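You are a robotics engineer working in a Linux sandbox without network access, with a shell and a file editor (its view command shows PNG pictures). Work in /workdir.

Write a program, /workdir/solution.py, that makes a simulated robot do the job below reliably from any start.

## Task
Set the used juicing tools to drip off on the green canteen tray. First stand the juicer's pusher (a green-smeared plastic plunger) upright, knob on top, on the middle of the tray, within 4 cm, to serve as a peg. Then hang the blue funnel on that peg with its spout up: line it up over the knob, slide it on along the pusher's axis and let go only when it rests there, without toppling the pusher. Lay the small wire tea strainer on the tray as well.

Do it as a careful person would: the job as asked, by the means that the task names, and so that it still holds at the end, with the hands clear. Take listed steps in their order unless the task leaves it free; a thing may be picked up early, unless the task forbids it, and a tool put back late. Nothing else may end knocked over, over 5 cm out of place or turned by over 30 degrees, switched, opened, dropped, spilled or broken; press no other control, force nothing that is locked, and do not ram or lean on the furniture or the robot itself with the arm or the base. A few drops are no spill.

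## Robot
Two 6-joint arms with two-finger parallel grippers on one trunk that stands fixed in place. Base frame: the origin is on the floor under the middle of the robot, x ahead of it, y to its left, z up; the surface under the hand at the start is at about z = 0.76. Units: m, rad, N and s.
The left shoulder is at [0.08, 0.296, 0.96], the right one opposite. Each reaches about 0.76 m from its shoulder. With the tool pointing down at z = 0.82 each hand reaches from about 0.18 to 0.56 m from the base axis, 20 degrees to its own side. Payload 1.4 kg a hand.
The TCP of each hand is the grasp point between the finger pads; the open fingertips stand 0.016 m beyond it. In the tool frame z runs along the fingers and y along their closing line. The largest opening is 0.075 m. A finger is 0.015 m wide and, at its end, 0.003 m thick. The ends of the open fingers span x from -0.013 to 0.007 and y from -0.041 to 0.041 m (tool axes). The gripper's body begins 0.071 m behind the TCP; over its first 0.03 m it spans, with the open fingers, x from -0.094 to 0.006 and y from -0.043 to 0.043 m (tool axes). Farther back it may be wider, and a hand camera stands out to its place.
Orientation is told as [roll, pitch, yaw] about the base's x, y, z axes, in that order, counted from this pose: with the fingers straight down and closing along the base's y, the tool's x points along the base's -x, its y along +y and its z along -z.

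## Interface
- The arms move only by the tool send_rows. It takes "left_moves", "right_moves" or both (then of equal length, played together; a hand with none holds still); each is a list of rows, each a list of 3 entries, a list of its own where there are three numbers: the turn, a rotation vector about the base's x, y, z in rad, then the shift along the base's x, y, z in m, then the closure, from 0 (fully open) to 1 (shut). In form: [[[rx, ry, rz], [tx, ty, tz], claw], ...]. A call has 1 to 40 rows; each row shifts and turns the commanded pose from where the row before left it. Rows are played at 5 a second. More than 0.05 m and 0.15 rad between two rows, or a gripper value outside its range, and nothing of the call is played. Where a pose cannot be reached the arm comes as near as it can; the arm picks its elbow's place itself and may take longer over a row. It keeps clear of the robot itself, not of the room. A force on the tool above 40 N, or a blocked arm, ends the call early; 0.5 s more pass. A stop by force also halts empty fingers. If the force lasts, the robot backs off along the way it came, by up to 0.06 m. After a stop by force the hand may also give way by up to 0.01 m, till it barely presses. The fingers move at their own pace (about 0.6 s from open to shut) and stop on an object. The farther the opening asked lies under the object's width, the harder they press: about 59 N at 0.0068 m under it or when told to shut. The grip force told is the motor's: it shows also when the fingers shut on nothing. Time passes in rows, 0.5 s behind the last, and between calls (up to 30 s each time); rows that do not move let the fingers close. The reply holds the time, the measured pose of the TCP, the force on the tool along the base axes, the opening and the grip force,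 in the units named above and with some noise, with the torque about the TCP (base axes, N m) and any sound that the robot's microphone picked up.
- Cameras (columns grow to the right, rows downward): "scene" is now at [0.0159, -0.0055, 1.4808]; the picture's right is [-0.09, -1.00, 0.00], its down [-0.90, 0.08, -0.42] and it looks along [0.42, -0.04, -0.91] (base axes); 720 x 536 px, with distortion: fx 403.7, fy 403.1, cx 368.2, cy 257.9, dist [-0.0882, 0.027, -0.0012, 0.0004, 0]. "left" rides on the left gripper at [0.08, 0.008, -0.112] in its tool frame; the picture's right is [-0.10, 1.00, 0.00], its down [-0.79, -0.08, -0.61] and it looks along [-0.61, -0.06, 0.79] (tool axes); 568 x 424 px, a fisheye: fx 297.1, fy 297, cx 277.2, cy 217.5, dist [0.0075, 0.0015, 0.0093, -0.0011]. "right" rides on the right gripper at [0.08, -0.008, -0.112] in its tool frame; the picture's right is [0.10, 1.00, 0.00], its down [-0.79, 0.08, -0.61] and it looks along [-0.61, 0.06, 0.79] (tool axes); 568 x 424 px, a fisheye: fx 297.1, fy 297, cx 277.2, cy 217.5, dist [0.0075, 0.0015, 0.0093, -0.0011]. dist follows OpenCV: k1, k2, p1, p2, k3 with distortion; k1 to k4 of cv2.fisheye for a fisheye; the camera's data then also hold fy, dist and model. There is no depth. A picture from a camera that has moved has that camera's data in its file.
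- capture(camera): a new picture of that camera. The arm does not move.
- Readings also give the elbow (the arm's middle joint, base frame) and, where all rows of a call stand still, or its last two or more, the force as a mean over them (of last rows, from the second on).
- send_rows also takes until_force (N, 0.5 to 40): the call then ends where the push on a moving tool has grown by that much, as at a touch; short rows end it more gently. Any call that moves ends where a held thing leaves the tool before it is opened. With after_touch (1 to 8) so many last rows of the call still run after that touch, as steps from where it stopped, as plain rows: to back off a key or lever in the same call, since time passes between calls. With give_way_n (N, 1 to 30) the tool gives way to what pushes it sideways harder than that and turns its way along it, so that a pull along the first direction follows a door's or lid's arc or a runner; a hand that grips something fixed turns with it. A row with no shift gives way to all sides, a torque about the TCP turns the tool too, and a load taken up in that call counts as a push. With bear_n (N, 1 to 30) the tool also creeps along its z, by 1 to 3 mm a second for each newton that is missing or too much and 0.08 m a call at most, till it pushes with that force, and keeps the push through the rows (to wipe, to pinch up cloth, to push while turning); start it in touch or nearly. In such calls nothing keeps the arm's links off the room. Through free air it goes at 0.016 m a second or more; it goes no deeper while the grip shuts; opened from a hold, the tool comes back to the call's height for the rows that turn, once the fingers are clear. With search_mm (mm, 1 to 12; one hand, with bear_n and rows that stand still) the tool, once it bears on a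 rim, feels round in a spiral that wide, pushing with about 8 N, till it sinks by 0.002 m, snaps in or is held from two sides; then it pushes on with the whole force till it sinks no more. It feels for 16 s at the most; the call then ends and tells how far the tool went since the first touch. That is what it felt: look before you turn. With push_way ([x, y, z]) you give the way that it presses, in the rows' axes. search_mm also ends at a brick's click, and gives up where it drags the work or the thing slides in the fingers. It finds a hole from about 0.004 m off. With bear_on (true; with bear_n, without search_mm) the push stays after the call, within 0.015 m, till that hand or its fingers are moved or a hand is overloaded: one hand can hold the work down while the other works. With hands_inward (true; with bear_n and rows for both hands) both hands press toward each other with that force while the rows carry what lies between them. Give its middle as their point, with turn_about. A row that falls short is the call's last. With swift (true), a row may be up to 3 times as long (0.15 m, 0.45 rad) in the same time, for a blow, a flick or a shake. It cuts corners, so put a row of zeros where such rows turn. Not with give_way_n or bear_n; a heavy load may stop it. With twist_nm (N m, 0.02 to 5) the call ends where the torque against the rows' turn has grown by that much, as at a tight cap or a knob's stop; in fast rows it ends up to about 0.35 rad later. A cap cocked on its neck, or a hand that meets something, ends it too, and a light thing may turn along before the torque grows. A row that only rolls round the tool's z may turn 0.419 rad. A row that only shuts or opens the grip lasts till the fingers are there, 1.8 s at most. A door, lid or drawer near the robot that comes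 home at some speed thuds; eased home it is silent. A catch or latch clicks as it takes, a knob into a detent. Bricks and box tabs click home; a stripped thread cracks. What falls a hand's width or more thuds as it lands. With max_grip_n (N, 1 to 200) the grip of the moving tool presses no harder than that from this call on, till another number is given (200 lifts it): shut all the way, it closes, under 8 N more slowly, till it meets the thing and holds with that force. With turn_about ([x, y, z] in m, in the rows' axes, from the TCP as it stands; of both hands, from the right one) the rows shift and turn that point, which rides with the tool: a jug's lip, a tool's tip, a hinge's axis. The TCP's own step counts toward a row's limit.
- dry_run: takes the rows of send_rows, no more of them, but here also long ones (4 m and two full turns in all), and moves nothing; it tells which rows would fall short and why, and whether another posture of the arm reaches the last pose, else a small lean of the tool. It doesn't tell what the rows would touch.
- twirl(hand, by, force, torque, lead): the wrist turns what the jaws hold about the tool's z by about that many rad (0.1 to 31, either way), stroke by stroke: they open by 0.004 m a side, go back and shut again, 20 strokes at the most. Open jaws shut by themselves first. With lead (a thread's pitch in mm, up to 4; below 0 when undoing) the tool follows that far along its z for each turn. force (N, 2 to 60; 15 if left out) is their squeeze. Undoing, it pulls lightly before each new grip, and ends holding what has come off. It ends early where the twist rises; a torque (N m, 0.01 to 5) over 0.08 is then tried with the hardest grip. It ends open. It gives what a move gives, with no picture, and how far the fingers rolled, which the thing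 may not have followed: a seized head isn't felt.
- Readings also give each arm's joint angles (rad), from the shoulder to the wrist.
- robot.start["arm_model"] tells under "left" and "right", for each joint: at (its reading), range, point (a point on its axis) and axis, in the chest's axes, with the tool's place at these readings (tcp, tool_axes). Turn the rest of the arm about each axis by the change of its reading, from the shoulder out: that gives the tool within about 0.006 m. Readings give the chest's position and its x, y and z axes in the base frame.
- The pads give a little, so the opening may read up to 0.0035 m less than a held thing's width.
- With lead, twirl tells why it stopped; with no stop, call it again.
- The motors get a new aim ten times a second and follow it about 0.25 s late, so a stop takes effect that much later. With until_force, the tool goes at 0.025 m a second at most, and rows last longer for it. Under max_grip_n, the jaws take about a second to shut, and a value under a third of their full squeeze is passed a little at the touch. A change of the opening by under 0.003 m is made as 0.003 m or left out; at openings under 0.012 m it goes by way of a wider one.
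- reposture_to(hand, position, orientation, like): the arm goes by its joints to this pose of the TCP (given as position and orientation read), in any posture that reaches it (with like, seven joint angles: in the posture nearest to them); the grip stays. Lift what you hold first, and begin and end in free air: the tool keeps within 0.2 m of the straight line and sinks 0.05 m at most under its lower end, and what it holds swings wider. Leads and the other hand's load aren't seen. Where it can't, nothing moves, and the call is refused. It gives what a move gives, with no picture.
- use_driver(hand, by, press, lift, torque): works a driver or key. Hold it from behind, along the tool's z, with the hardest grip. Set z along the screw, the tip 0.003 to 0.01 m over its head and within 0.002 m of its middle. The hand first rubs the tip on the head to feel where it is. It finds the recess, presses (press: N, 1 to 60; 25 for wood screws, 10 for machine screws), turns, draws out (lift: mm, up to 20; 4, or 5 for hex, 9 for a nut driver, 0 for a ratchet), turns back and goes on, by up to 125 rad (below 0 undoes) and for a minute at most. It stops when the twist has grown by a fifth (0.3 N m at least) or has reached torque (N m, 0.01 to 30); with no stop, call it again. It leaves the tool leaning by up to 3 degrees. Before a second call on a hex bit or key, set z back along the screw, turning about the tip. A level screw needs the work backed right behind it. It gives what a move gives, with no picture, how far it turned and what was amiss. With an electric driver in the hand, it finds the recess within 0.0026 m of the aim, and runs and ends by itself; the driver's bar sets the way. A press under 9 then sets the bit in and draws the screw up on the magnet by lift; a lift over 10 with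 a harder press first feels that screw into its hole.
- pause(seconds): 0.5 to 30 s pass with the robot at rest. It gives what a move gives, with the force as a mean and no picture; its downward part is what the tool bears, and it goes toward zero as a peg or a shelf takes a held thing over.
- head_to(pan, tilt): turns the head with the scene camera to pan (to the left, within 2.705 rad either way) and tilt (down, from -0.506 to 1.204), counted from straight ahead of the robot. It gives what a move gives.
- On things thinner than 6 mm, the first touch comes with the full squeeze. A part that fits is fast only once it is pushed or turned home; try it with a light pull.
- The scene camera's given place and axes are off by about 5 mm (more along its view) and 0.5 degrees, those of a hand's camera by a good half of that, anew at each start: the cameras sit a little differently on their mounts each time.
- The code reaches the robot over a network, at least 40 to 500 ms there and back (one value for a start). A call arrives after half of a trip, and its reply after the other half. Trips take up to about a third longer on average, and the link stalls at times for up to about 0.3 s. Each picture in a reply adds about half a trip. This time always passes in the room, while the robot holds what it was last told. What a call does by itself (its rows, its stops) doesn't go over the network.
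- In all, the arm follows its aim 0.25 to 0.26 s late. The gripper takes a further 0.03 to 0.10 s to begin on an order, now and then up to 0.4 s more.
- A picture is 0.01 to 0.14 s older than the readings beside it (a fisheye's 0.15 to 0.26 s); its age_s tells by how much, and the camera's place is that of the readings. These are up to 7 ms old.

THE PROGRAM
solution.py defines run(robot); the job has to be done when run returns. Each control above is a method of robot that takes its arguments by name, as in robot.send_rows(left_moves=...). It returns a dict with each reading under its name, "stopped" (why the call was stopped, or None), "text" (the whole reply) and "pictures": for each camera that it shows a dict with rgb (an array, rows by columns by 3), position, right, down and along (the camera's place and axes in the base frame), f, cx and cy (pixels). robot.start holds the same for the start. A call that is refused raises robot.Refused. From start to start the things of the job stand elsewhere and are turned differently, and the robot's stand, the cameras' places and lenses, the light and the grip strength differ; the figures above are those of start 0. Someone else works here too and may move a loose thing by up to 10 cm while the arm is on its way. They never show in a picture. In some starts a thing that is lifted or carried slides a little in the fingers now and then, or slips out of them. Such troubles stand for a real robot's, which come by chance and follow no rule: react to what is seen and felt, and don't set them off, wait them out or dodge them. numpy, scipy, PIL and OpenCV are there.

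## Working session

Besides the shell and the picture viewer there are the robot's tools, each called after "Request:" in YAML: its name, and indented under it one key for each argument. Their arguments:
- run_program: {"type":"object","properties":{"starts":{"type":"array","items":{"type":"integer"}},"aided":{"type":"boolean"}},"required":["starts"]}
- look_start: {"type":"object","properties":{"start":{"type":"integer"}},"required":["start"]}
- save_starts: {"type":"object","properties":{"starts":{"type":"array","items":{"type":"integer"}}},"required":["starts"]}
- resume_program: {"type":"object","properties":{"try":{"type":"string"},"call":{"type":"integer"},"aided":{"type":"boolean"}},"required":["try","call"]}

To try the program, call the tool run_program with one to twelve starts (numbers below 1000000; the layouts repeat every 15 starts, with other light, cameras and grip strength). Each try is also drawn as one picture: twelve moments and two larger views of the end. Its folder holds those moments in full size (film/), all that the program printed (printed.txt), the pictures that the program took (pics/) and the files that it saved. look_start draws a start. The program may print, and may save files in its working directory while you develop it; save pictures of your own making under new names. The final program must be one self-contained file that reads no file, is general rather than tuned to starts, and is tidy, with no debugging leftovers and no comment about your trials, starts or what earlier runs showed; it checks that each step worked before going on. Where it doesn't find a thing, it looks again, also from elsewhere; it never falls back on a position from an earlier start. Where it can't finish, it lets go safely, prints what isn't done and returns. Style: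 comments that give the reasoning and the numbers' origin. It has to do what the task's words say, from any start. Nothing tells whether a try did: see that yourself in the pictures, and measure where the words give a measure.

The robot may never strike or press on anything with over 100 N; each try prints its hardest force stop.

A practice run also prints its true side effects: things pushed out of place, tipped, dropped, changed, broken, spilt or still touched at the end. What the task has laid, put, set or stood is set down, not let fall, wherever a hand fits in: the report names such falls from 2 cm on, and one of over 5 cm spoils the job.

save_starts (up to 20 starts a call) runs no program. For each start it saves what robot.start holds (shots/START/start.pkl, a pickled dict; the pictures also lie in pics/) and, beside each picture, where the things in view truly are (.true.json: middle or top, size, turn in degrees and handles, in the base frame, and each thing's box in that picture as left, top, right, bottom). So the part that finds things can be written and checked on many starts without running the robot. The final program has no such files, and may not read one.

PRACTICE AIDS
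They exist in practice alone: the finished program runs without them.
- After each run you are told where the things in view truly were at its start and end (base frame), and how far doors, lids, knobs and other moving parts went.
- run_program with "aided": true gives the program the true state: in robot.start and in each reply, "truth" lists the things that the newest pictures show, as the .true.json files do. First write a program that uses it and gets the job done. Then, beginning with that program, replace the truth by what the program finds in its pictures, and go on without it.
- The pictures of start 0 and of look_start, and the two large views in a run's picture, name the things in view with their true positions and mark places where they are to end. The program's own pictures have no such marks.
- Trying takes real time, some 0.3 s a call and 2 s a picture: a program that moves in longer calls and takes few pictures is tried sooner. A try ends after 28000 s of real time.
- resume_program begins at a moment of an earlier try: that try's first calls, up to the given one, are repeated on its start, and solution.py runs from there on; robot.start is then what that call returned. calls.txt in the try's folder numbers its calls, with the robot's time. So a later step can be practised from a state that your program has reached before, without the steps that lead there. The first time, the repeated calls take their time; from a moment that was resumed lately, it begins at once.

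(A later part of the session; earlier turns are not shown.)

```bash
cd /workdir && cat src/a_geometry.py src/b_things.py
```

```text
"""Set the juicing tools to drip off: pusher on the tray, funnel on the pusher, strainer beside.

The program goes round one loop: look at the counter, then do the first step that is still open.
So every step is checked by the next look, and a thing that was moved or has fallen is simply
found again.

The arms' readings are millimetres and degrees off, and there is no depth picture.  So shapes of
the things are fitted to the edges in the pictures, which places hand, load and goal against one
another.  Only the last millimetres down are done by touch.
"""
from collections import namedtuple
from contextlib import suppress
from functools import cached_property
from itertools import product

import cv2
import numpy as np
from numpy.linalg import inv, norm
from scipy.linalg import block_diag
from scipy.spatial import cKDTree
from scipy.spatial.transform import Rotation

COUNTER_Z = 0.76        # the height of the counter, as given
FULL_OPENING = 0.075    # of the gripper, as given
UP = np.array([0.0, 0.0, 1.0])
DEG = np.pi / 180


class Setback(Exception):
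    """A step did not work out: the program looks at the counter anew and goes on from there."""


# ---------------------------------------------------------------------------------------------
# Poses are 4 x 4 matrices in the base frame; a step is a shift and a rotation vector (6 numbers)

def turn(vector):
    return cv2.Rodrigues(np.asarray(vector, float))[0]


def frame(position=(0, 0, 0), axes=np.eye(3)):
    pose = np.eye(4)
    pose[:3, :3], pose[:3, 3] = axes, position
    return pose


def placed(pose, points):
    return np.asarray(points) @ pose[:3, :3].T + pose[:3, 3]


def stepped(pose, step):
    return frame(pose[:3, 3] + step[:3], turn(step[3:]) @ pose[:3, :3])


def shifted(pose, shift):
    return frame(pose[:3, 3] + shift, pose[:3, :3])


def step_between(a, b):
    turned = Rotation.from_matrix(b[:3, :3] @ a[:3, :3].T).as_rotvec()
    return np.r_[b[:3, 3] - a[:3, 3], turned]


def line_between(a, b, pace):
    """Poses from just after a up to b, at most pace (m) and 4 * pace (rad) apart."""
    step = step_between(a, b)
    count = int(max(norm(step[:3]), norm(step[3:]) / 4) / pace) + 1
    return [stepped(a, step * (i + 1) / count) for i in range(count)]


def spun(pose, spacing):
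    """The pose turned all round the vertical through the origin, spacing degrees apart."""
    return [frame(axes=turn(angle * DEG * UP)) @ pose for angle in range(0, 360, spacing)]


def around(pose, distance):
    """The pose, and the same shifted either way along each axis."""
    return [shifted(pose, distance * way) for way in [0, *np.eye(3), *-np.eye(3)]]


def tilt_of(pose):
    return np.arccos(np.clip(pose[2, 2], -1, 1))


def tool_axes(heading, lean):
    """Fingers down, then swung out by lean towards heading; they close along a level line."""
    return turn(heading * UP) @ turn([0, -lean, 0]) @ np.diag([-1.0, 1.0, -1.0])


def sampled(corners, spacing):
    """Points along a polyline, with its direction at each."""
    corners = np.asarray(corners, float)
    lengths = norm(np.diff(corners, axis=0), axis=1)
    marks = np.r_[0, np.cumsum(lengths)]
    count = max(1, round(marks[-1] / spacing))
    along = (np.arange(count) + 0.5) * marks[-1] / count
    leg = np.searchsorted(marks, along) - 1
    ways = (corners[leg + 1] - corners[leg]) / lengths[leg, None]
    return corners[leg] + ways * (along - marks[leg])[:, None], ways


def ring(radius, z, count=48):
    angles = np.linspace(0, 2 * np.pi, count + 1)
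    return np.c_[radius * np.cos(angles), radius * np.sin(angles), np.full(count + 1, z)]


def gaps_to_boxes(points, boxes):
    """For each point the distance to the nearest of the upright boxes (two corners each)."""
    points = points[..., None, :]
    outside = np.maximum(boxes[:, 0] - points, points - boxes[:, 1])
    return norm(np.maximum(outside, 0), axis=-1).min(-1)


def grid(*axes):
    return np.stack(np.meshgrid(*axes, indexing="ij"), -1).reshape(-1, len(axes))


# ---------------------------------------------------------------------------------------------
# The things.  Their measures come from outlines fitted to close views of them.

class Thing:
    """A rigid shape with a pose.  At rest its z is upright and its origin on the counter."""
    tint = None         # direction in Lab colour in which it differs from all around it, if any
    wires = ()          # half the widths of its wires; none where the contour is a plain edge
    # Limits for View.match.  Below the first a picture tells nothing about the thing; the second
    # lies between what chance edges give and what the thing's own contour does.
    least_match, sure_match = 0.0, 0.0
    lift = 0.042        # takes it over the tray's rim (0.022 m) with the arm's error to spare
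    round = False       # whether it looks the same when it is turned round the vertical
    toppled = False
    spins = [np.eye(4)]     # the turns that leave its shape as it is

    def __init__(self, pose):
        self.pose = pose

    @property
    def position(self):
        return self.pose[:3, 3]

    def at(self, pose):
        """A thing like it in another pose."""
        return type(self)(pose)

    def cloud(self):
        """Points all over its surface (base frame)."""
        return placed(self.pose, self.skin)

    def lookalikes(self):
        """Its pose, and those that a fit might take for it."""
        return [self.pose]

    def suits(self, grip, width):
        """Whether the fingers can close to this width there with nothing else of it in the way:
        nothing wider between them, and nothing as far back as the gripper's body or camera."""
        x, y, z = placed(inv(grip), self.skin).T
        between = (z < 0.018) & (x < 0.01) & (x > 0.8 * z - 0.018)      # the wedge of a finger
        # The body begins 0.071 m behind the TCP, and the camera on its +x side at about 0.09 m.
        return (np.abs(y[between]).max() < width / 2 + 0.003
                and (z > np.where(x < 0.01, -0.065, -0.085)).all())


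class Turned(Thing):
    """A solid of revolution, given by its profile: (radius, height) from the foot up."""
    least_match, sure_match = 0.3, 0.49
    spins = spun(np.eye(4), 10)

    @property
    def toppled(self):
        return tilt_of(self.pose) > 30 * DEG

    @property
    def round(self):
        return not self.toppled

    @cached_property
    def skin(self):
        return np.concatenate([ring(r, z, 4 + int(600 * r))
                               for r, z in [*sampled(self.profile, 0.01)[0], *self.profile]])

    @classmethod
    def rests(cls):
        """The ways it can rest on a level top, with its middle over the origin: standing, or
        lying on the two widest parts of its profile."""
        (r1, z1), (r2, z2) = cls.profile[cls.lies_on]
        axes = turn([0, np.pi / 2 - np.arctan2(r2 - r1, z2 - z1), 0])
        origin = -np.r_[(axes @ cls.middle)[:2], (axes @ [r1, 0, z1])[2]]
        return [[np.eye(4)], spun(frame(origin, axes), 15)]

    def grips(self, place):
        """The ways to take it to such a place.  Each is a family of tool poses that differ by a
        turn round the axis, the width there, and a flaw: how much room it is worth to avoid it.

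        Upright, it is held at the first site, from which the fingers can leave upwards.  Taking
        it slantwise lets the hand's camera see its foot.  Lying, it is taken any way that works.
        """
        sites = self.sites if self.at(place).toppled else self.sites[:1]
        ways = (product(sites, range(35, 76, 5), [0]) if self.round else
                product(sites, range(35, 146, 10), [0, np.pi]))
        grips = [(width, frame(height * UP, tool_axes(0, lean * DEG))
                  @ frame(-short * UP, turn(roll * UP)))
                 for (height, width, short), lean, roll in ways]
        return [(self.spins @ grip, width, 0) for width, grip in grips if self.suits(grip, width)]

    def evidence(self, views):
        """Above 1 if it is there.  One of the three cameras may see nothing of it."""
        return np.mean(sorted(view.match(self) for view in views)[1:]) / self.sure_match

    def radius_at(self, height):
        r, z = self.profile.T
        return np.interp(height, z + 1e-9 * np.arange(len(z)), r, left=0, right=0)

    def contour(self, eye, spacing):
        """Visible points where the surface turns away from the eye, and tangents (own frame).

        The tangents run counter-clockwise round the shape as the eye sees it.
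        """
        r, z = self.profile.T
        rise, run = np.diff(z), np.diff(r)
        distance, bearing = np.hypot(*eye[:2]), np.arctan2(eye[1], eye[0])
        # Band i faces the eye where swing[i] * cos(angle from the bearing) + level[i] > 0.
        swing, level = rise * distance, -run * (eye[2] - z[:-1]) - rise * r[:-1]
        parts = []
        for i in range(len(rise)):
            if abs(level[i]) < abs(swing[i]):
                points, ways = sampled(self.profile[i:i + 2], spacing)
                for side in (1, -1):
                    angle = bearing + side * np.arccos(-level[i] / swing[i])
                    plane = np.array([[np.cos(angle), np.sin(angle), 0], UP])
                    parts.append((points @ plane, side * ways @ plane))
            if i > 0 and run[i - 1] * rise[i] > rise[i - 1] * run[i]:       # a convex edge
                points, ways = sampled(ring(r[i], z[i]), spacing)
                cosine = np.cos(np.arctan2(points[:, 1], points[:, 0]) - bearing)
                below, above = (swing[k] * cosine + level[k] > 0 for k in (i - 1, i))
                ways = ways * np.where(above, 1, -1)[:, None]
                parts.append((points[below != above], ways[below != above]))
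        points, ways = map(np.concatenate, zip(*parts))
        hidden = self.hides(points, eye)
        return points[~hidden], ways[~hidden]

    def hides(self, points, eye):
        """For each point, whether the solid lies between it and the eye (own frame)."""
        sight = (eye - points) / norm(eye - points, axis=1)[:, None]
        # Probe the 0.18 m of each line of sight that are nearest to the solid.
        first = np.maximum(((self.middle - points) * sight).sum(1) - 0.09, 0.003)
        depths = first[:, None] + np.arange(0, 0.18, 0.003)
        ahead = points[:, None] + sight[:, None] * depths[..., None]
        return (norm(ahead[..., :2], axis=2) < self.radius_at(ahead[..., 2]) - 3e-4).any(1)


class Pusher(Turned):
    name = "pusher"
    # Tapered body, flange, the knob's stem and its cap.
    profile = np.array([(0, 0), (22, 0), (23, 1.5), (25.5, 108.5), (35, 108.5), (35, 116.5),
                        (13.7, 121.5), (13.7, 136.6), (16.2, 142), (16.2, 144.5), (13.6, 146),
                        (0, 146)]) / 1000
    lies_on = [2, 4]    # corners of the profile: foot and flange
    middle = np.array([0, 0, 0.085])
    size = 0.028        # half the width of its patch of colour
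    # Where to grip: the height, the width there, and how far the TCP stops short of the axis.
    # A shallow grip lets the hand roll to the side without a fingertip meeting the counter.
    sites = [(0.14, 0.031, 0), (0.065, 0.049, 0), (0.065, 0.049, 0.008), (0.02, 0.047, 0.008)]

    @staticmethod
    def likeness(view):
        return view.colour(55, 105, 0.12)       # yellowish green


class Funnel(Turned):
    name = "funnel"
    # Rim, cone and spout.
    profile = np.array([(0, 0), (57.5, 0), (57.5, 5), (8.4, 71.4), (5.8, 125), (0, 125)]) / 1000
    lies_on = [2, 4]    # the rim and the spout's end
    middle = np.array([0, 0, 0.025])
    size = 0.055
    tint = np.float32([0, 0.3, -0.95])
    sites = [(0.093, 0.016, 0), (0.093, 0.016, 0.006)]          # low on the spout
    seat = 0.0875       # how far above the pusher's foot the rim is when the cone meets the knob

    @cached_property
    def skin(self):
        tab = ring(0.076, 0.002)[:-1]       # a small tab on the rim, which may point anywhere
        return np.r_[super().skin, tab[placed(self.pose, tab)[:, 2] > COUNTER_Z]]

    @classmethod
    def rests(cls):
        return super().rests() + [[frame((Tray.floor + cls.seat) * UP)]]

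    @property
    def lift(self):
        return 0.09 if self.hangs else super().lift     # the knob reaches 0.06 m into it

    @property
    def hangs(self):
        """Nothing but the peg can hold it up in the air."""
        return self.round and self.position[2] > COUNTER_Z + 0.8 * self.seat

    @staticmethod
    def likeness(view):
        return view.colour(200, 245, 0.3)       # blue


class Strainer(Thing):
    """The origin is under the bowl and the handle slopes down along x to the counter."""
    name = "strainer"
    middle = np.array([0, 0, 0.03])
    size = 0.034
    wires = (0.0012, 0.0022)                # handle and rim
    least_match, sure_match = 0.14, 0.35    # steel wire shows faintly on a steel counter
    lift = 0.07                             # if it swings in the fingers, the bowl drops 0.04 m
    plane = frame([0, 0, 0.0346], turn([0, 13.5 * DEG, 0]))     # of the rim and the handle
    bend = ring(1, 0, 12)[:7, [1, 0, 2]]                        # half a circle, bulging along x
    handle = np.r_[[(35, 9.8, 0), (55, 6.1, 0)], 7.9 * bend + (131.3, 0, 0),
                   [(55, -6.1, 0), (35, -9.8, 0)]] / 1000
    hook = (-7.1 * bend - (38.6, 0, 2.2)) / 1000
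    # Where to grip: how far from the bowl's middle, how deep the fingertips reach past the
    # wires, and the flaw.  At the first site the wires are parallel and 19 mm clear of the
    # counter.  The others hold less well, but keep off the tray's rim if it lies across that.
    sites = [(0.068, 0.012, 0), (0.053, 0.012, 0.008), (0.068, 0.007, 0.012),
             (0.053, 0.007, 0.016), (0.09, 0.007, 0.014), (0.115, 0.007, 0.016)]

    @cached_property
    def skin(self):
        bowl = [ring(0.034 * np.cos(a), -0.034 * np.sin(a), 12) for a in (0.4, 0.8, 1.2, 1.5)]
        return np.r_[self.contour(None, 0.01)[0], placed(self.plane, np.concatenate(bowl))]

    @classmethod
    def rests(cls):
        return [spun(np.eye(4), 8)]

    def grips(self, place):
        """From above, across the handle's two wires.  Leaning is a flaw too: it brings the camera
        down to a grazing view, which tells the height less well."""
        grips = [(frame(placed(self.plane, [along, 0, 0]) + (0.016 - depth) * UP,
                        tool_axes(heading, lean * DEG)), flaw + 0.03 * (lean * DEG) ** 2)
                 for (along, depth, flaw), heading, lean
                 in product(self.sites, (0, np.pi), range(-10, 31, 10))]
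        return [([grip], 0.017, flaw) for grip, flaw in grips if self.suits(grip, 0.019)]

    def lookalikes(self):
        """Turned by 8 degrees, one wire of the handle lies where the other did; turned end for
        end, both do."""
        return [self.pose @ frame([shift, 0, 0], turn(angle * DEG * UP))
                for shift, angle in [(0, 0), (0, 8), (0, -8), (0.165, 180)]]

    def evidence(self, views):
        """Above 1 if it is there.  From afar the wire is faint, so the mesh counts too.  Summed
        over three pictures, the glitter of other things comes to about 1.15 at most."""
        mesh = placed(self.pose @ self.plane, np.r_[ring(0.01, -0.01, 8), ring(0.022, -0.008, 16)])
        beside = placed(self.pose @ self.plane, ring(0.05, -0.012, 24))
        return sum(view.match(self) + view.likeness_at(Strainer, mesh).mean()
                   - view.likeness_at(Strainer, beside).mean() for view in views) / 1.15

    def contour(self, eye, spacing):
        lines = [sampled(line, spacing) for line in (ring(0.0338, 0), self.handle, self.hook)]
        points, ways = map(np.concatenate, zip(*lines))
        return placed(self.plane, points), ways @ self.plane[:3, :3].T

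    @staticmethod
    def likeness(view):
        """The mesh glitters: its brightness changes from pixel to pixel in every direction."""
        weakest = np.sqrt(np.maximum(cv2.cornerMinEigenVal(view.lab[..., 0].copy(), 5, 3), 0))
        return weakest / (weakest + 0.5) * (view.hsv[..., 1] < 0.3)


class Tray(Thing):
    """The origin is under its middle and its long sides run along y."""
    name = "tray"
    least_match, sure_match = 0.1, 0.3      # the arms hide much of its rim
    tint = np.float32([0, -0.8, 0.6])
    floor = 0.004                           # its thickness
    half = np.array([0.16, 0.215])          # half the outer measures
    half_floor = np.array([0.13, 0.185])    # ... and those of the flat floor

    def __init__(self, pose):
        super().__init__(pose)
        # The rim is a flat lip and a sloping wall.
        self.skin = np.concatenate([sampled(self.loop(inset, z), 0.008)[0] for inset, z in
                                    [(0, 0.0223), (0.009, 0.0223), (0.02, 0.013)]])

    def loop(self, inset, z):
        """A line all round, this far in from the edge, whose corners have a radius of 52 mm."""
        arc = ring(0.052 - inset, z, 40)
        corners = [arc[10 * i:10 * i + 11] + np.r_[(self.half - 0.052) * signs, 0]
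                   for i, signs in enumerate([(1, 1), (-1, 1), (-1, -1), (1, -1)])]
        return np.concatenate(corners + [corners[0][:1]])

    def contour(self, eye, spacing):
        return sampled(self.loop(0, 0.0193), 2 * spacing)

    def margin(self, points):
        """How far the points lie inside the flat floor (the least; below 0 if outside)."""
        return (self.half_floor - np.abs(placed(inv(self.pose), points)[..., :2])).min((-1, -2))

    @staticmethod
    def likeness(view):
        return view.colour(103, 160, 0.2)       # a bluer green than the pusher's


class Fingers(Thing):
    """The edges of the fingers that the hand's own camera sees, in the tool frame."""
    back = np.array([(8.4, 1.7, 10.7), (8.3, 6.5, -15.3), (8.8, 21.2, -52)]) / 1000
    pad = np.array([(-2.8, -0.3, 13.6), (-16.4, -0.2, -1), (-42.5, 1.1, -33)]) / 1000

    def __init__(self, pose, opening):
        super().__init__(pose)
        self.edges = [[(edge + [0, opening / 2, 0]) * [1, side, 1]
                       for edge in (self.back, self.pad)] for side in (1, -1)]

    def contour(self, eye, spacing):
        lines = [sampled(edge, spacing) for finger in self.edges for edge in finger]
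        return tuple(map(np.concatenate, zip(*lines)))
```

```bash
cd /workdir && cat src/d_planning.py src/e_hand.py src/f_scene.py
```

```text
# ---------------------------------------------------------------------------------------------
# Planning: which poses the arm reaches, and how near it comes to other things

def hand_balls(opening):
    """The gripper as balls (x, y, z, radius) in the tool frame, after its given measures."""
    balls = [(0.088, 0, -0.12, 0.026), (0.05, 0, -0.125, 0.016), (0.02, 0, -0.13, 0.016),  # camera
             (-0.044, 0, -0.125, 0.042), (-0.044, 0, -0.167, 0.042)]                    # motors
    for side in (1, -1):
        balls += [(x, side * 0.025, -0.092, 0.026) for x in (-0.07, -0.044, -0.018)]
        finger = [(-0.002, 0.002, 0.012, 0.004), (-0.008, 0.002, 0.003, 0.006),
                  (0.004, 0.002, 0.009, 0.005), (0.002, 0.003, -0.005, 0.007),
                  (-0.016, 0.003, -0.009, 0.007), (-0.001, 0.005, -0.022, 0.01),
                  (-0.025, 0.003, -0.024, 0.01), (-0.008, 0.009, -0.048, 0.017),
                  (-0.04, 0.006, -0.05, 0.017)]
        balls += [(x, side * (y + opening / 2), z, r) for x, y, z, r in finger]
    return np.array(balls)


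def opening_for(width):
    """The fingers come in with 14 mm to spare on either side, or 10 mm round a thick body."""
    return min(width + 0.028, 0.069)


def backed_off(poses, up, back):
    """The tool's poses moved up and back, though never across the fingers: what lies between
    them when they are open stays untouched."""
    poses = np.array(poses)
    across, along = poses[..., :3, 1], poses[..., :3, 2]
    way = np.multiply.outer(up, UP) - back * along * [1, 1, 0]
    poses[..., :3, 3] += way - across * (way * across).sum(-1, keepdims=True)
    return poses


class Arm:
    """Joint 1 turns an upright plane and joints 2 to 4 swing in it.  The axes of joints 5 and 6
    meet in the wrist, which lies in that plane too, so a pose gives the posture directly."""
    # With less reach to spare the elbow is nearly straight (under 0.43 rad).  Then the joints'
    # friction reads as a large force, and the arm no longer follows its aim.
    least_spare = 0.012

    def __init__(self, start, side):
        model, chest = start["arm_model"][side], np.array(start["chest position"])
        real = [0, 1, 3, 4, 5, 6]       # the third of the seven joints is a dummy
        points, axis = np.array(model["point"])[real] + chest, np.array(model["axis"][6])
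        tool = frame(model["tcp"] + chest, np.transpose(model["tool_axes"]))
        wrist = points[5] + axis * ((points[4] - points[5]) @ axis)
        self.base = np.r_[points[0, :2], points[1, 2]]
        self.lengths = norm(np.diff([self.base, *points[1:4], wrist], axis=0), axis=1)
        self.wrist = placed(inv(tool), wrist)
        ranges, at = np.array(model["range"])[real[1:]], np.array(model["at"])[real[1:]]
        self.half_ranges = np.diff(ranges)[:, 0] / 2
        self.centres = self.posture(tool[None])[1][0] + ranges.mean(1) - at
        self.centres[3:] = 0            # the wrist's joints turn equally far either way

    def posture(self, poses):
        """Shoulder, elbow, joint 4 and wrist; the angles of joints 2 to 6; the reach to spare."""
        offset, upper, fore, neck = self.lengths
        x, _, z, wrist = np.moveaxis(poses[:, :3] @ frame(self.wrist), -1, 0)
        out = (wrist - self.base) * [1, 1, 0]
        out /= norm(out, axis=1)[:, None]

        def way(dip):
            return out * np.cos(dip)[:, None] - UP * np.sin(dip)[:, None]

        def dip_of(vector):
            return np.arctan2(-vector[:, 2], (vector * out).sum(1))

        shoulder, knuckle = self.base + offset * out, wrist - neck * way(dip_of(z))
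        span = norm(knuckle - shoulder, axis=1)
        bend = np.arccos(np.clip((span ** 2 - upper ** 2 - fore ** 2) / (2 * upper * fore), -1, 1))
        dip = dip_of(knuckle - shoulder) - np.arctan2(fore * np.sin(bend),
                                                      upper + fore * np.cos(bend))
        swing = np.arcsin(np.clip(np.cross(out, z)[:, 2], -1, 1))
        roll = np.arccos(np.clip((x * way(dip_of(z) + np.pi / 2)).sum(1), -1, 1))
        return (np.stack([shoulder, shoulder + upper * way(dip), knuckle, wrist], 1),
                np.c_[dip, bend, dip_of(z) - dip - bend, swing, roll], upper + fore - span)

    def within_reach(self, poses):
        """The poses, drawn in towards the shoulder where they would stretch the elbow."""
        joints, _, spare = self.posture(poses)
        inward = joints[:, 0] - joints[:, 2]
        shifts = inward * (np.maximum(self.least_spare - spare, 0) / norm(inward, axis=1))[:, None]
        return [shifted(pose, shift) for pose, shift in zip(poses, shifts)]

    def links(self, poses):
        """The links as balls, and the leeway to the arm's limits, scaled to compare with gaps:
        0.05 m of reach or 0.3 rad of a joint is as good as a gap of 0.03 m."""
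        joints, angles, spare = self.posture(poses)
        free = (self.half_ranges - np.abs(angles - self.centres)).min(1)
        shares = np.array([0.25, 0.5, 0.75, 1])[:, None, None]
        centres = joints[:, None, :-1] + shares * np.diff(joints, axis=1)[:, None]
        centres = centres.reshape(len(poses), -1, 3)
        radii = np.full((*centres.shape[:2], 1), 0.045)     # the links are under 0.09 m thick
        return np.dstack([centres, radii]), np.minimum(0.6 * (spare - self.least_spare), 0.1 * free)


class Room:
    """What has to be kept clear of: upright boxes and the surfaces of things."""

    def __init__(self, boxes, things):
        self.boxes = np.array(boxes)
        self.tree = cKDTree(np.concatenate([thing.cloud() for thing in things]))
        self.tray = next(thing for thing in things if type(thing) is Tray)

    def heights(self, points):
        """For each point its height over the counter or the tray's floor."""
        on_tray = self.tray.margin(points[..., None, :]) > -0.01
        return points[..., 2] - COUNTER_Z - Tray.floor * on_tray

    def gaps(self, points):
        """For each point the gap to the nearest obstacle but the counter and the tray's floor."""
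        to_things = self.tree.query(points, distance_upper_bound=0.12)[0]
        return np.minimum(gaps_to_boxes(points, self.boxes), to_things)


def find_route(start, goal, passable, carrying):
    """The cheapest way start - via - via - goal whose legs are all passable, or None.

    The vias lie above the ends or nearer to the robot.  There the tool keeps its orientation, or
    leans farther out, or points ahead, from where the wrist turns either way within its range.
    While a thing is carried, height costs much, and so does a swerve towards the counter's
    front edge: the thing should not fall far if it slips.
    """
    def cost(a, b):
        way, turning = (b - a)[..., :3, 3], norm((b - a)[..., :3, :3], axis=(-2, -1))
        beyond = ((a + b) / 2 - np.minimum(start, goal))[..., :3, 3]
        risk = np.maximum(beyond[..., 2], 0) + 3 * np.maximum(-beyond[..., 0], 0)
        return (norm(way, axis=-1) + 0.07 * turning
                + 20 * carrying * risk * norm(way[..., :2], axis=-1))

    def vias(end):
        level = np.cross(end[:3, 2] - 0.1 * end[:3, 0], UP)
        leaned = turn(20 * DEG * level / norm(level)) @ end[:3, :3]
        shifts = grid([0, -0.05, -0.11], [0, 0.05, -0.05], [0, 0.03, 0.07, 0.12, 0.17])
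        poses = [frame(end[:3, 3] + shift, axes) for shift in shifts
                 for axes in (end[:3, :3], leaned, tool_axes(0, 25 * DEG))]
        return np.reshape([pose for pose in poses if passable(end, pose)], (-1, 4, 4))

    if passable(start, goal) and not carrying:
        return [goal]
    firsts, lasts = vias(start), vias(goal)
    costs = cost(start, firsts)[:, None] + cost(firsts[:, None], lasts) + cost(lasts, goal)
    for i, j in zip(*np.unravel_index(np.argsort(costs, axis=None), costs.shape)):
        if passable(firsts[i], lasts[j]):
            return [firsts[i], lasts[j], goal]
    return None


# ---------------------------------------------------------------------------------------------
# The hands

class Hand:
    """One arm with its gripper and camera.

    The true pose is some millimetres and degrees off the reading.  That error is measured with
    the hand's camera and holds for poses nearby.  The reading in turn trails the aim, so the aim
    is corrected till the reading is right.
    """

    def __init__(self, robot, side):
        self.robot, self.side, self.arm = robot, side, Arm(robot.start, side)
        self.note(robot.start)
        self.aim, self.claw = self.reading, 0.0
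        self.error = np.eye(4)
        camera = View(robot.start["pictures"][side]).stated
        self.mount = self.stated_mount = inv(self.reading) @ camera
        self.load = None    # what it holds
        self.grip = None    # the tool's pose in the frame of what it holds
        self.width = None   # of what it holds, at the grip

    @property
    def pose(self):
        return self.reading @ self.error

    @property
    def holds(self):
        return self.load is not None and self.opening > self.width / 2

    def note(self, reply):
        axes = Rotation.from_euler("xyz", reply[self.side + "_orientation"]).as_matrix()
        self.reading = frame(reply[self.side + "_position"], axes @ tool_axes(0, 0))
        self.opening = reply[self.side + "_grip_width"]
        self.force = reply[self.side + "_ft_force"]

    def send(self, aims):
        """One row to each aim, then two at rest, so that a picture taken next is not stale."""
        aims = self.arm.within_reach(np.array([*aims, aims[-1], aims[-1]]))
        while aims:
            batch, aims = aims[:40], aims[40:]
            steps = map(step_between, [self.aim, *batch], batch)
            rows = [[step[3:].tolist(), step[:3].tolist(), self.claw] for step in steps]
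            try:
                reply = self.robot.send_rows(**{self.side + "_moves": rows})
            except self.robot.Refused as refusal:
                raise Setback(f"a move of the {self.side} arm was refused: {refusal}") from None
            self.note(reply)
            self.aim = self.reading if reply["stopped"] else batch[-1]
            if self.load:
                self.load.pose = self.pose @ inv(self.grip)
            if reply["stopped"]:
                raise Setback(f"the {self.side} arm was stopped: {reply['stopped']}")

    def go(self, route):
        """Through the poses of the route at 0.125 m/s, aiming high by what a load makes it sag."""
        aims, sag = [self.aim], 0.006 * UP * bool(self.load)
        for pose in route:
            aims += line_between(aims[-1], shifted(pose @ inv(self.error), sag), 0.025)
        self.send(aims[1:])

    def nudge(self, shift, rotation=(0, 0, 0)):
        """Move the aim at 0.05 m/s; the lead that it has on the tool stays."""
        self.send(line_between(self.aim, stepped(self.aim, np.r_[shift, rotation]), 0.01))

    def settle(self, pose, within):
        """Close in on the pose.  Friction holds the joints back, so it takes a few steps."""
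        for _ in range(6):
            miss = step_between(self.pose, pose)
            if max(norm(miss[:3]), 0.1 * norm(miss[3:])) < within:
                return
            self.nudge(miss[:3], miss[3:])
            lead = step_between(self.reading, self.aim)[:3]
            # Friction and weight account for up to 0.03 m and 20 N at full reach, 7 N upwards.
            if norm(lead) > 0.04 or norm(self.force) > 25 or self.force[2] > 10:
                self.nudge(-lead)
                raise Setback(f"something holds the {self.side} hand back")

    def lower(self, drop, doubt):
        """Lower the load till it rests, which should be after drop, give or take doubt (m).

        The force reading is too rough for things this light.  But once the load rests, the tool
        stays behind its aim by 2 mm more with every step of 2 mm.  The joints also stick and
        slip by some 3 mm, so a touch that comes too early has to show twice as clearly.
        """
        expected, lags = self.pose[2, 3] - drop, []
        self.nudge(-max(drop - doubt, 0) * UP)
        for _ in range(15 + round(doubt / 0.001)):
            lags.append(self.reading[2, 3] - self.aim[2, 3])
            steps = 3 if self.pose[2, 3] < expected + 0.007 else 6
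            if len(lags) > steps and lags[-1] > max(lags[:-steps]) + 0.0015 * steps:
                dbg('lowered', round(1000 * (self.pose[2, 3] - expected), 1), 'after', len(lags))
                self.nudge(0.001 * steps * UP)      # take the push off; the load stays down
                return True
            self.nudge(-0.002 * UP)
        return False

    def set_opening(self, opening):
        self.claw = float(np.clip(1 - opening / FULL_OPENING, 0, 1))
        self.send([self.aim])

    def withdraw(self):
        """Up and back along the fingers, which takes them off a knob, a spout or a handle."""
        self.nudge((backed_off(self.pose, 0.05, 0.04) - self.pose)[:3, 3])

    def balls(self, poses, opening, carried=np.zeros((0, 4))):
        """Arm, gripper and the balls carried (tool frame) at the poses, and the arm's leeway."""
        poses = np.asarray(poses)
        links, leeway = self.arm.links(poses @ inv(self.error))
        own = np.r_[hand_balls(opening), carried]
        centres = own[:, :3] @ np.swapaxes(poses[:, :3, :3], 1, 2) + poses[:, None, :3, 3]
        own = np.dstack([centres, np.broadcast_to(own[:, 3], centres.shape[:2])])
        return np.concatenate([links, own], 1), leeway

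    def body(self):
        return self.balls([self.pose], self.opening)[0][0]

    def clearance(self, poses, width, room):
        """For each pose the least of the arm's leeway and of the gaps, also on the fingertips'
        way as they close to this width.  The counter's height is known well, so 5 mm over it
        are as good as 30 mm from anything else."""
        wide = opening_for(width)
        closing = np.r_[hand_balls((wide + width) / 2), hand_balls(width)]
        balls, leeway = self.balls(poses, wide, closing[closing[:, 2] > -0.01])
        centres, radii = balls[..., :3], balls[..., 3]
        gaps = np.minimum(room.gaps(centres) - radii, 6 * (room.heights(centres) - radii))
        return np.minimum(gaps.min(1), leeway)

    def view(self):
        view = View(self.robot.capture(camera=self.side)["pictures"][self.side])
        self.reading = view.stated @ inv(self.stated_mount)
        view.pose = self.pose @ self.mount
        return view

    def mask_gripper(self, view):
        view.mask_fingers(Fingers(self.pose, self.opening))
        body = placed(self.pose, grid([-0.09, 0.008], [-0.055, 0, 0.055], [-0.06, -0.1]))
        cv2.fillConvexPoly(view.usable, cv2.convexHull(view.project(body).astype(np.int32)), 0)

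    def calibrate(self):
        """The camera sits some 3 mm off its stated place; the fingers in its picture tell how.
        They are so near that this shifts them by 10 pixels, hence the starts all around."""
        view = self.view()
        fingers = Fingers(self.pose, self.opening)
        align_best(view, around(view.pose, 0.005) + around(view.pose, 0.01), [(view, fingers)],
                   {view: slack(0.004, 0.004, 0.3, 0.3)}, (8, 8, 5, 3, 2))
        self.mount = inv(self.pose) @ view.pose

    def adopt(self, view):
        """Take over what a fit has found out about the camera's pose and that of the load."""
        self.error = inv(self.reading) @ view.pose @ inv(self.mount)
        if self.load:
            self.grip = inv(self.load.pose) @ self.pose


# ---------------------------------------------------------------------------------------------
# What is known about the counter

class Scene:
    """The things and the obstacles, in the frame that the head camera sets."""

    def __init__(self, robot, hands):
        self.robot, self.hands = robot, hands
        self.head_error = np.eye(4)
        self.things = {}    # by kind
        self.fallen = set()     # kinds that have slipped out and have not been set down since
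        self.boxes = []

    def resting(self, thing):
        """The slack of a thing at rest: level, unless a fall may have left it askew."""
        askew = thing.toppled or type(thing) in self.fallen
        return slack(0.01, 0.008 * askew, 6 * askew, 0 if thing.round else 5)

    def other(self, hand):
        return self.hands[hand is self.hands[0]]

    def view(self, owner=None):
        """A new picture from a hand's camera or else the head's, with the robot masked out."""
        if owner:
            view = owner.view()
        else:
            view = View(self.robot.capture(camera="scene")["pictures"]["scene"])
            view.pose = view.stated @ self.head_error
        return self.prepare(view, owner)

    def prepare(self, view, owner):
        for hand in self.hands:
            if hand is owner:
                hand.mask_gripper(view)
            else:
                view.mask_balls(hand.body() * [1, 1, 1, 1.15])
        view.things = self.things
        return view

    def all_but(self, thing, base=None):
        """The things that are in the way when one is moved to a base.  A peg is not; a rim is."""
        return [other for other in self.things.values()
                if other is not thing and (other is not base or type(base) is Tray)]

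    def room(self, hand, thing, base=None):
        """What the hand has to keep clear of with that thing, the other arm included."""
        other = self.other(hand).body()
        boxes = np.stack([other[:, :3] - other[:, 3:], other[:, :3] + other[:, 3:]], 1)
        return Room([*self.boxes, *boxes], self.all_but(thing, base))

    def survey(self, kinds):
        """Look for these kinds of things with all three cameras; returns those not found."""
        self.head_error = np.eye(4)     # carried on from fit to fit, the whole frame would drift
        head, *lookouts = views = [self.view(owner) for owner in (None, *self.hands)]
        trays = [tray for tray in (find_tray(head), self.things.get(Tray)) if tray]
        if trays and not self.boxes:
            self.boxes = find_fences(head, trays[0])
        if not self.boxes:
            return kinds
        tray = self.things[Tray] = max(trays, key=head.match)
        # The tray's rim, which all cameras see, tells where each of them truly is.  Their slack
        # is as given: some degrees on the arms, 5 mm and half a degree on the head.
        free = {view: slack(0.01, 0.01, 3, 3) for view in lookouts}
        align([(view, tray) for view in lookouts], free, (45, 45, 20, 8, 8, 4))
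        free |= {head: slack(0.005, 0.008, 0.5, 0.5), tray: slack(0.02, 0, 0, 5)}
        align([(view, tray) for view in views], free, (5, 3))
        missing = [kind for kind in kinds if not self.find(kind, views)]
        free = {thing: self.resting(thing) for thing in self.things.values()} | free
        align(list(product(views, self.things.values())), free, (12, 6, 4, 3, 2))
        self.head_error = inv(head.stated) @ head.pose
        for hand, view in zip(self.hands, lookouts):
            hand.adopt(view)
        record('survey', views, self.things.values(), self.hands)
        return missing

    def find(self, kind, views):
        """Confirm the thing where it was last, or else search the counter for it."""
        def weigh(thing):
            pairs = [(view, thing) for view in views]
            align(pairs, {thing: self.resting(thing)}, (10, 5, 3, 2))
            if kind is Strainer:        # the rim fits whichever way the faint handle points
                thing.pose = max(thing.pose @ np.array(spun(np.eye(4), 3)),
                                 key=lambda pose: sum(view.match(kind(pose)) for view in views))
                align(pairs, {thing: self.resting(thing)}, (5, 3, 2))
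            dbg('evidence', kind.name, thing.position.round(3), round(tilt_of(thing.pose) / DEG), round(thing.evidence(views), 2))
            return thing.evidence(views)

        def best_guess(point, rests):
            guesses = [(view, kind(shifted(rest, [*point[:2], COUNTER_Z])))
                       for view in views for rest in rests]
            matches = [slide_onto_edges(view, guess, 12) for view, guess in guesses]
            return guesses[np.argmax(matches)][1]

        thing, funnel = self.things.get(kind), self.things.get(Funnel)
        if kind is Pusher and funnel and funnel.hangs:      # which hides most of it
            thing = Pusher(frame([*funnel.position[:2], COUNTER_Z + Tray.floor]))
            weigh(thing)
        elif thing is None or weigh(thing) < 0.75:          # chance has only one try here
            self.things.pop(kind, None)
            guesses = [best_guess(point, rests) for rests in kind.rests() for point in candidates(
                views, kind, COUNTER_Z + placed(rests[0], kind.middle)[2], self.boxes)]
            evidence = [weigh(guess) for guess in guesses]
            if max(evidence, default=0) < 1:
                return False
            thing = guesses[np.argmax(evidence)]
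        self.things[kind] = thing
        return True

    def watch(self, hand, thing):
        """Measure the hand against the thing that it is about to take, if that is still there."""
        view, expected = self.view(hand), thing.position
        free = {view: slack(0.005, 0.005, 1.5, 1.5), thing: self.resting(thing)}
        # The arm's error may have changed by 0.03 m on the way, some 70 pixels from here.  Wire
        # is taken from farther off, and is too faint to be told from chance edges over that span.
        align_best(thing, thing.lookalikes(), [(view, thing), (view, self.things[Tray])], free,
                   (36 if thing.wires else 72, 12, 6, 4, 3, 2))
        record('watch ' + thing.name, [view], self.things.values(), self.hands)
        dbg('match', round(view.match(thing), 2), 'shift', round(norm(thing.position - expected), 3))
        if view.match(thing) < thing.sure_match:
            del self.things[type(thing)]
            raise Setback(f"the {thing.name} is not where it was")
        if norm(thing.position - expected) > 0.03:      # the plan's room no longer holds
            raise Setback(f"the {thing.name} lies differently")
        hand.adopt(view)

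    def find_in_hand(self, hand, view):
        """Fit the load in the picture of the hand's camera.  It may have slid in the fingers,
        and a pinch lets it swing about the closing line most easily."""
        load = hand.load
        if not hand.holds:
            raise Setback(f"the {load.name} has slipped out of the fingers")
        swung = [hand.pose @ frame(axes=turn([0, swing * DEG, 0])) @ inv(hand.grip)
                 for swing in sorted(range(-48, 49, 8), key=abs)]
        for slides in ([0], [0.012, 0.024, 0.036]):     # the long search only if need be
            align_best(load, [shifted(pose, -slide * UP) for slide in slides for pose in swung],
                       [(view, load)], {load: pinched(load, hand.pose)}, (24, 12, 6, 4, 3, 2))
            dbg('in hand', round(view.match(load), 2), 'width', hand.opening, 'slid', (step_between(inv(hand.grip), inv(hand.pose) @ load.pose)[3:] / DEG).round(0), (1000 * (placed(inv(hand.pose) @ load.pose, hand.grip[:3, 3]))).round(0))
            if view.match(load) > 0.75 * load.sure_match:   # from so near, small faults show
                return hand.adopt(view)
        load.pose = hand.pose @ inv(hand.grip)
        raise Setback(f"the {load.name} does not sit in the fingers as it should")

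    def follow(self, hand, base):
        """Measure the load in the hand, and both against the tray and what it is to rest on."""
        load, tray, other = hand.load, self.things[Tray], self.other(hand)
        own, head, witness = views = [self.view(owner) for owner in (hand, None, other)]
        self.find_in_hand(hand, own)
        free = {own: slack(0.008, 0.008, 1.5, 1.5), witness: slack(0.004, 0.004, 1, 1)}
        if load.wires or load.toppled:
            # From afar wire is too faint and what lies under the hand is hidden, so the hand's
            # camera has to find its own place.  The arm's error may have changed by 0.025 m on
            # the way, which is much from so near.
            marks = [(own, self.things[kind]) for kind in (Tray, Funnel) if kind in self.things]
            align_best(own, around(own.pose, 0.015), [*marks, (witness, tray)], free,
                       (45, 30, 18, 8, 4))
            load.pose = own.pose @ inv(hand.mount) @ inv(hand.grip)
        else:   # the base joins in later: a wide search would go astray on the half hidden peg
            align([(view, thing) for view in views for thing in (tray, load)],
                  free | {load: carried(load)}, (30, 18, 8))
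        things = {load: carried(load), tray: slack(0.005, 0, 0, 1), base: slack(0.002, 0, 0, 1)}
        align([(view, thing) for view in views for thing in things], free | things, (5, 3, 2))
        hand.adopt(own)
        other.adopt(witness)
        record('follow ' + load.name, views, self.things.values(), self.hands)
        if max(view.match(base) for view in views) < 0.3:       # more than chance edges give
            raise Setback(f"the {base.name} is not where it was")
```

```bash
cd /workdir && cat src/g_job.py
```

```text
# ---------------------------------------------------------------------------------------------
# The job

def lookout(x, y, z, heading, lean):
    return frame([x, y, z], tool_axes(heading * DEG, lean * DEG))


# Where to look from: the head's pan and tilt, the left hand, the right hand.  The hands are well
# above the juicer and to the sides of the head's view.  What glare, a finger or the picture's
# edge hides from one set shows from the next.
LOOKOUTS = [((0.1, 1.0), lookout(0.25, 0.35, 1.07, -25, 20), lookout(0.24, -0.24, 1.07, 25, 28)),
            ((-0.1, 1.1), lookout(0.22, 0.33, 1.02, -5, 5), lookout(0.25, -0.25, 1.06, 0, 15)),
            ((0.4, 1.1), lookout(0.24, 0.22, 1.06, 10, 15), lookout(0.27, -0.12, 1.07, 40, 17))]
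TRIES = 8       # for each step; a fall takes up to four of them
TIGHT = 0.008   # with less room than this for the hand, way is made first if that can be done

# A move: the hand takes the thing with this grip (of this width) to one of the places on the base.
Plan = namedtuple("Plan", "room thing base places hand grip width", defaults=[None] * 6)


def approach(thing, grips, share):
    """The tool's poses on the way in to grips, with a share of the way still to go.  At first all
    of the hand is above the thing, so it does no harm if that has been moved."""
    poses = thing.pose @ grips
    rise = thing.cloud()[:, 2].max() + 0.055 - poses[..., 2, 3]
    return backed_off(poses, share * rise, share * 0.055)


class Job:
    def __init__(self, robot):
        self.robot = robot
        self.hands = [Hand(robot, side) for side in ("left", "right")]
        self.scene = Scene(robot, self.hands)
        self.things = self.scene.things
        self.tried = []         # the tool's poses at the grips that it has gone for
        self.steps = {self.stand_pusher: "stand the pusher on the middle of the tray",
                      self.hang_funnel: "hang the funnel on the pusher",
                      self.lay_strainer: "lay the strainer on the tray"}

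    # -- Moving and looking

    def rise(self):
        """The hands start in free air and hide the counter: straight up first, then aside."""
        for hand, goal in zip(self.hands, LOOKOUTS[0][1:]):
            ups = [lookout(*hand.pose[:2, 3], 1.05, 0, lean) for lean in range(10, 70, 5)]
            leeway = hand.balls(ups, FULL_OPENING)[1]
            hand.go([ups[np.argmax(np.minimum(leeway, 0.01))], goal])
            hand.calibrate()

    def travel(self, hand, goal):
        """Take the hand to the goal, a margin clear of everything or as clear as at either end."""
        load, room = hand.load, self.scene.room(hand, hand.load)
        points = placed(inv(hand.grip), load.skin[::3]) if load else np.zeros((0, 3))

        def gaps(poses):
            balls, leeway = hand.balls(poses, hand.opening, np.c_[points, np.zeros(len(points))])
            centres, radii = balls[..., :3], balls[..., 3]
            return np.c_[np.minimum(room.gaps(centres), room.heights(centres)) - radii,
                         leeway + 0.025]

        def passable(a, b):
            return (gaps(line_between(a, b, 0.012)) >= needed).all()

        for margin in (0.03, 0.015):
            needed = np.minimum(gaps([hand.pose, goal]).min(0) - 0.003, margin)
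            if route := find_route(hand.pose, goal, passable, carrying=bool(load)):
                dbg('route', [p[:3, 3].round(3).tolist() for p in route], needed.min().round(3), margin)
                return hand.go(route)
        raise Setback(f"the {hand.side} hand has no free way")

    def look_around(self, first):
        """Survey the counter from one set of lookouts after another till everything is found."""
        missing = [Funnel, Pusher, Strainer]
        for (pan, tilt), *goals in LOOKOUTS[first:] + LOOKOUTS[:first]:
            self.robot.head_to(pan=pan, tilt=tilt)
            for hand, goal in zip(self.hands, goals):
                # While the obstacles are unknown, only the head moves.
                if self.scene.boxes and norm(hand.pose[:3, 3] - goal[:3, 3]) > 0.03:
                    with suppress(Setback):     # then it looks from where it has got to
                        self.travel(hand, goal)
                        hand.set_opening(FULL_OPENING)
            missing = self.scene.survey(missing)
            if not missing:
                return
        print("Not found:", ", ".join(kind.name for kind in missing))

    # -- Planning.  Places are poses in the frame of a base: the tray, or the pusher as a peg.

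    def vacant(self, thing, base, places, margin):
        """Those of the places where the thing is clear of all but a peg that it is to hang on."""
        room = Room(self.scene.boxes, self.scene.all_but(thing, base))
        return [place for place in places
                if room.gaps(placed(base.pose @ place, thing.skin[::3])).min() > margin]

    def best_place(self, plan):
        """The place that leaves the hand most room: that room, and the place.  Among equals it is
        the one that takes the least turning."""
        _, thing, base, places, hand, grip, width = plan
        room, poses = self.scene.room(hand, thing, base), base.pose @ places @ grip
        clear = np.min([hand.clearance(frame(up * UP) @ poses, width, room)
                        for up in (0, thing.at(base.pose @ places[0]).lift)], axis=0)
        turning = Rotation.from_matrix(poses[:, :3, :3] @ (thing.pose @ grip)[:3, :3].T)
        best = np.argmax(np.minimum(clear, 0.03) + 0.05 * np.minimum(clear, 0.06)
                         - 0.001 * turning.magnitude())
        return clear[best], places[best]

    def plan(self, thing, base, places):
        """The hand and the grip that leave most room, in taking the thing and in putting it down.

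        Room beyond 0.03 m counts little.  Then a steep grip is preferred, one near the thing's
        middle and with that on the camera's side, one not tried there before, and the left hand,
        which leaves the head's view free.
        """
        places = [place @ spin for place in self.vacant(thing, base, places, 0.005)
                  for spin in thing.spins]
        options = [(-1, Plan(0))]
        ways = thing.grips(places[0]) if places else []
        for hand, (grips, width, flaw) in product(self.hands, ways):
            room, poses = self.scene.room(hand, thing), thing.pose @ grips
            take = np.min([hand.clearance(approach(thing, grips, share), width, room)
                           for share in (0, 1)], axis=0)
            plan = Plan(0, thing, base, places, hand, grips[take.argmax()], width)
            put = self.best_place(plan)[0] if take.max() > 0 else 0     # the same for the family
            middle, least = placed(inv(grips[0]), thing.middle), np.minimum(take, put)
            worth = (np.minimum(least, 0.03) + 0.05 * (np.minimum(take, 0.06) + min(put, 0.06))
                     - 0.008 * poses[:, 2, 2] - 0.1 * norm(middle) + 0.008 * (middle[0] > 0)
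                     - sum(0.01 * (norm(poses - pose, axis=(1, 2)) < 0.2) for pose in self.tried)
                     + 0.004 * (hand.side == "left") - flaw)
            options += [(worth[i], plan._replace(room=least[i], grip=grips[i]))
                        for i in np.flatnonzero(least > 0)]
        return max(options, key=lambda option: option[0])[1]

    def spare_places(self, thing):
        """A sample of places where the thing can be left, resting as it does now: on the tray,
        or on the counter to its left unless it could roll away there."""
        spots = grid(np.arange(-2, 3) * 0.04, np.arange(-3, 4 if thing.toppled else 10) * 0.04)
        places = [shifted(rest, [x, y, Tray.floor * (y < Tray.half[1])])
                  for x, y in spots for rest in thing.rests()[int(thing.toppled)]]
        places = self.vacant(thing, self.things[Tray], places, 0.02)
        return np.random.default_rng(len(self.tried)).permutation(places)[:30]

    def plan_ahead(self, thing, base, places, movable):
        """The plan for this move or, if that is tight, for one that makes way for it: a toppled
        thing is laid down the right way round, or a neighbour is set aside."""
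        def room_with(other, pose):
            other.pose, real = pose, other.pose
            room, other.pose = self.plan(thing, base, places).room, real
            return room

        tray, plan = self.things[Tray], self.plan(thing, base, places)
        for other in movable:
            if plan.room < TIGHT and (
                    thing.toppled if other is thing else
                    other is not base and room_with(other, shifted(other.pose, -UP)) > TIGHT):
                spare = self.spare_places(other)
                rooms = np.array([room_with(other, tray.pose @ place) for place in spare])
                better = spare[rooms > max(TIGHT, 0.7 * rooms.max(initial=0))]
                dbg('detour', other.name, rooms.round(3))
                detour = self.plan_ahead(other, tray, better,
                                         [each for each in movable if each is not other])
                plan = max(plan, detour, key=lambda each: each.room)
        return plan

    # -- Handling

    def pick(self, plan):
        """Close in on the thing, with a new look before each part of the way, and grip it."""
        _, thing, _, _, hand, grip, width = plan
        self.tried.append(thing.pose @ grip)
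        self.travel(hand, approach(thing, grip, 1))
        hand.set_opening(opening_for(width))
        for share in (0.6, 0.25, 0, 0):
            self.scene.watch(hand, thing)
            hand.settle(approach(thing, grip, share), 0.005 if share else 0.0015)
        if norm((hand.pose - thing.pose @ grip)[:3, 3]) > 0.006:    # more than friction leaves
            raise Setback(f"the {hand.side} hand does not get to the {thing.name}")
        hand.set_opening(0)
        dbg('width', hand.opening)
        if abs(hand.opening - width) > 0.006:
            raise Setback(f"the fingers have missed the {thing.name}")
        hand.load, hand.grip, hand.width = thing, inv(thing.pose) @ hand.pose, width

    def descend(self, hand, base, place, rise):
        """Bring the load straight down on its place, lining it up anew each time the height has
        about halved, till touch and sight agree that it rests there."""
        load, grip, heights = hand.load, hand.grip, np.geomspace(rise, 0.018, 2 + (rise > 0.05))
        for height in heights:
            self.scene.follow(hand, base)
            if norm(step_between(grip, hand.grip)[3:]) > 10 * DEG:      # too much to turn blindly
                raise Setback(f"the {load.name} has swung in the fingers")
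            hand.settle(shifted(base.pose @ place, height * UP) @ hand.grip,
                        0.003 if height > heights[-1] else 0.0015)
        touched = hand.lower(load.position[2] - (base.pose @ place)[2, 3], 0.006)
        self.scene.follow(hand, base)
        goal = base.pose @ place
        miss = step_between(goal, load.pose)
        dbg('rests', touched, (miss * [1e3, 1e3, 1e3, 57, 57, 57]).round(1))
        # The pusher rights itself from twice this tilt, and the cone centres the funnel.
        if not touched or norm(miss[:3]) > 0.015 or norm(miss[3:5]) > 8 * DEG:
            raise Setback(f"the {load.name} does not come to rest in its place")
        load.pose = shifted(goal, miss[:3] * [1, 1, 0])

    def put(self, plan):
        """Carry the load over the best of the places and let it down there."""
        _, load, base, _, hand, _, _ = plan
        for last_try in (False, False, True):
            clear, place = self.best_place(plan._replace(grip=hand.grip))
            dbg('place', round(clear, 3), step_between(np.eye(4), place).round(3))
            if clear < -0.01:
                raise Setback(f"the {load.name} has turned too far in the fingers")
            rise = load.at(base.pose @ place).lift
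            above = shifted(base.pose @ place, rise * UP)
            self.travel(hand, above @ hand.grip)
            try:
                return self.descend(hand, base, place, rise)
            except Setback:     # straight up again: any other way would drag the peg along
                dbg('again', __import__('sys').exc_info()[1])
                hand.settle(shifted(hand.pose, (above[2, 3] - load.position[2]) * UP), 0.005)
                if last_try or not hand.holds:
                    raise

    def put_back(self, hand, above):
        """Set the load down where it was taken, or failing that on whatever is below it.  If it
        has slipped out, it has to be sought anew."""
        with suppress(Setback):
            hand.set_opening(0)         # for a fresh reading of what is between the fingers
            if hand.holds:
                self.travel(hand, above @ hand.grip)
        with suppress(Setback):
            if hand.holds:
                drop = hand.load.cloud()[:, 2].min() - COUNTER_Z
                hand.lower(drop, doubt=drop)
        if not hand.holds:
            del self.things[type(hand.load)]
            self.scene.fallen.add(type(hand.load))

    def move(self, thing, base, places):
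        """Move the thing to one of the places on the base, or else make way for that.  The hand
        ends empty, come what may."""
        plan = self.plan_ahead(thing, base, places, [
            other for other in self.things.values() if type(other) is not Tray])
        if plan.room <= 0:
            raise Setback(f"neither hand can move the {thing.name}")
        thing, hand = plan.thing, plan.hand
        dbg('plan', hand.side, thing.name, round(plan.room, 3), 'site', plan.grip[:3, 3].round(3), 'lean', round(np.arccos(-plan.grip[2, 2]) / DEG), 'z', (thing.pose @ plan.grip)[:3, 2].round(2), 'x', (thing.pose @ plan.grip)[:3, 0].round(2), len(plan.places))
        try:
            self.pick(plan)
            above = shifted(thing.pose, thing.lift * UP)
            hand.settle(above @ hand.grip, 0.005)
            self.scene.find_in_hand(hand, self.scene.view(hand))
            self.put(plan)
            hand.load = None
            self.scene.fallen.discard(type(thing))
        finally:
            if hand.load:
                self.put_back(hand, above)
            hand.load = None
            hand.set_opening(opening_for(plan.width))
            hand.withdraw()

    # -- The steps

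    def stand_pusher(self):
        self.move(self.things[Pusher], self.things[Tray], [frame(Tray.floor * UP)])

    def hang_funnel(self):
        self.move(self.things[Funnel], self.things[Pusher], [frame(Funnel.seat * UP)])

    def lay_strainer(self):
        """Anywhere on the tray's flat floor, but not under the funnel: that reaches 0.076 m from
        the middle with its tab, and the peg may stand 0.02 m off."""
        strainer, tray = self.things[Strainer], self.things[Tray]
        spots = grid(np.arange(-6, 7) * 0.015, np.arange(-10, 11) * 0.015, [Tray.floor])
        places = np.array([shifted(pose, spot) for pose in spun(np.eye(4), 15) for spot in spots])
        points = np.array([placed(place, strainer.skin)[:, :2] for place in places])
        fits = ((np.abs(points) < Tray.half_floor - 0.008).all((1, 2))
                & (norm(points, axis=2).min(1) > 0.095))
        self.move(strainer, tray, places[fits])

    def open_steps(self):
        """The steps not seen to be done, in order, each with whether it can be done now."""
        tray, pusher, funnel, strainer = map(self.things.get, (Tray, Pusher, Funnel, Strainer))
        hangs = bool(pusher and funnel and funnel.hangs)
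        # 0.04 m are allowed; 0.01 m of that is kept for what hanging the funnel may add.
        stands = (pusher and pusher.round
                  and norm((pusher.position - tray.position)[:2]) < (0.04 if hangs else 0.03))
        lies = strainer and tray.margin(strainer.cloud()) > -0.015
        steps = [(self.stand_pusher, Pusher, stands, pusher),
                 (self.hang_funnel, Funnel, hangs, funnel and stands),
                 (self.lay_strainer, Strainer, lies, strainer)]
        # What has only fallen into its place is taken up again and set down properly.
        return {step: bool(possible) for step, kind, there, possible in steps
                if not there or kind in self.scene.fallen}

    def do(self):
        tries, first = dict.fromkeys(self.steps, 0), 0
        self.rise()
        while True:
            self.look_around(first)
            step = next((step for step, possible in self.open_steps().items()
                         if possible and tries[step] < TRIES), None)
            if step is None:
                return
            tries[step] += 1
            try:
                step()
                first = 0
            except Setback as setback:
                print(f"Could not {self.steps[step]} yet: {setback}")
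                # The same lookouts might repeat a wrong finding, so repeated setbacks change them.
                first = (tries[step] - 1) % len(LOOKOUTS)


def run(robot):
    job = Job(robot)
    try:
        job.do()
    except (Setback, robot.Refused) as trouble:
        print("Giving up:", trouble)
    finally:
        left = [job.steps[step] for step in job.open_steps()]
        print("Not done: " + "; ".join(left) if left else "Done: all three tools are on the tray.")
```

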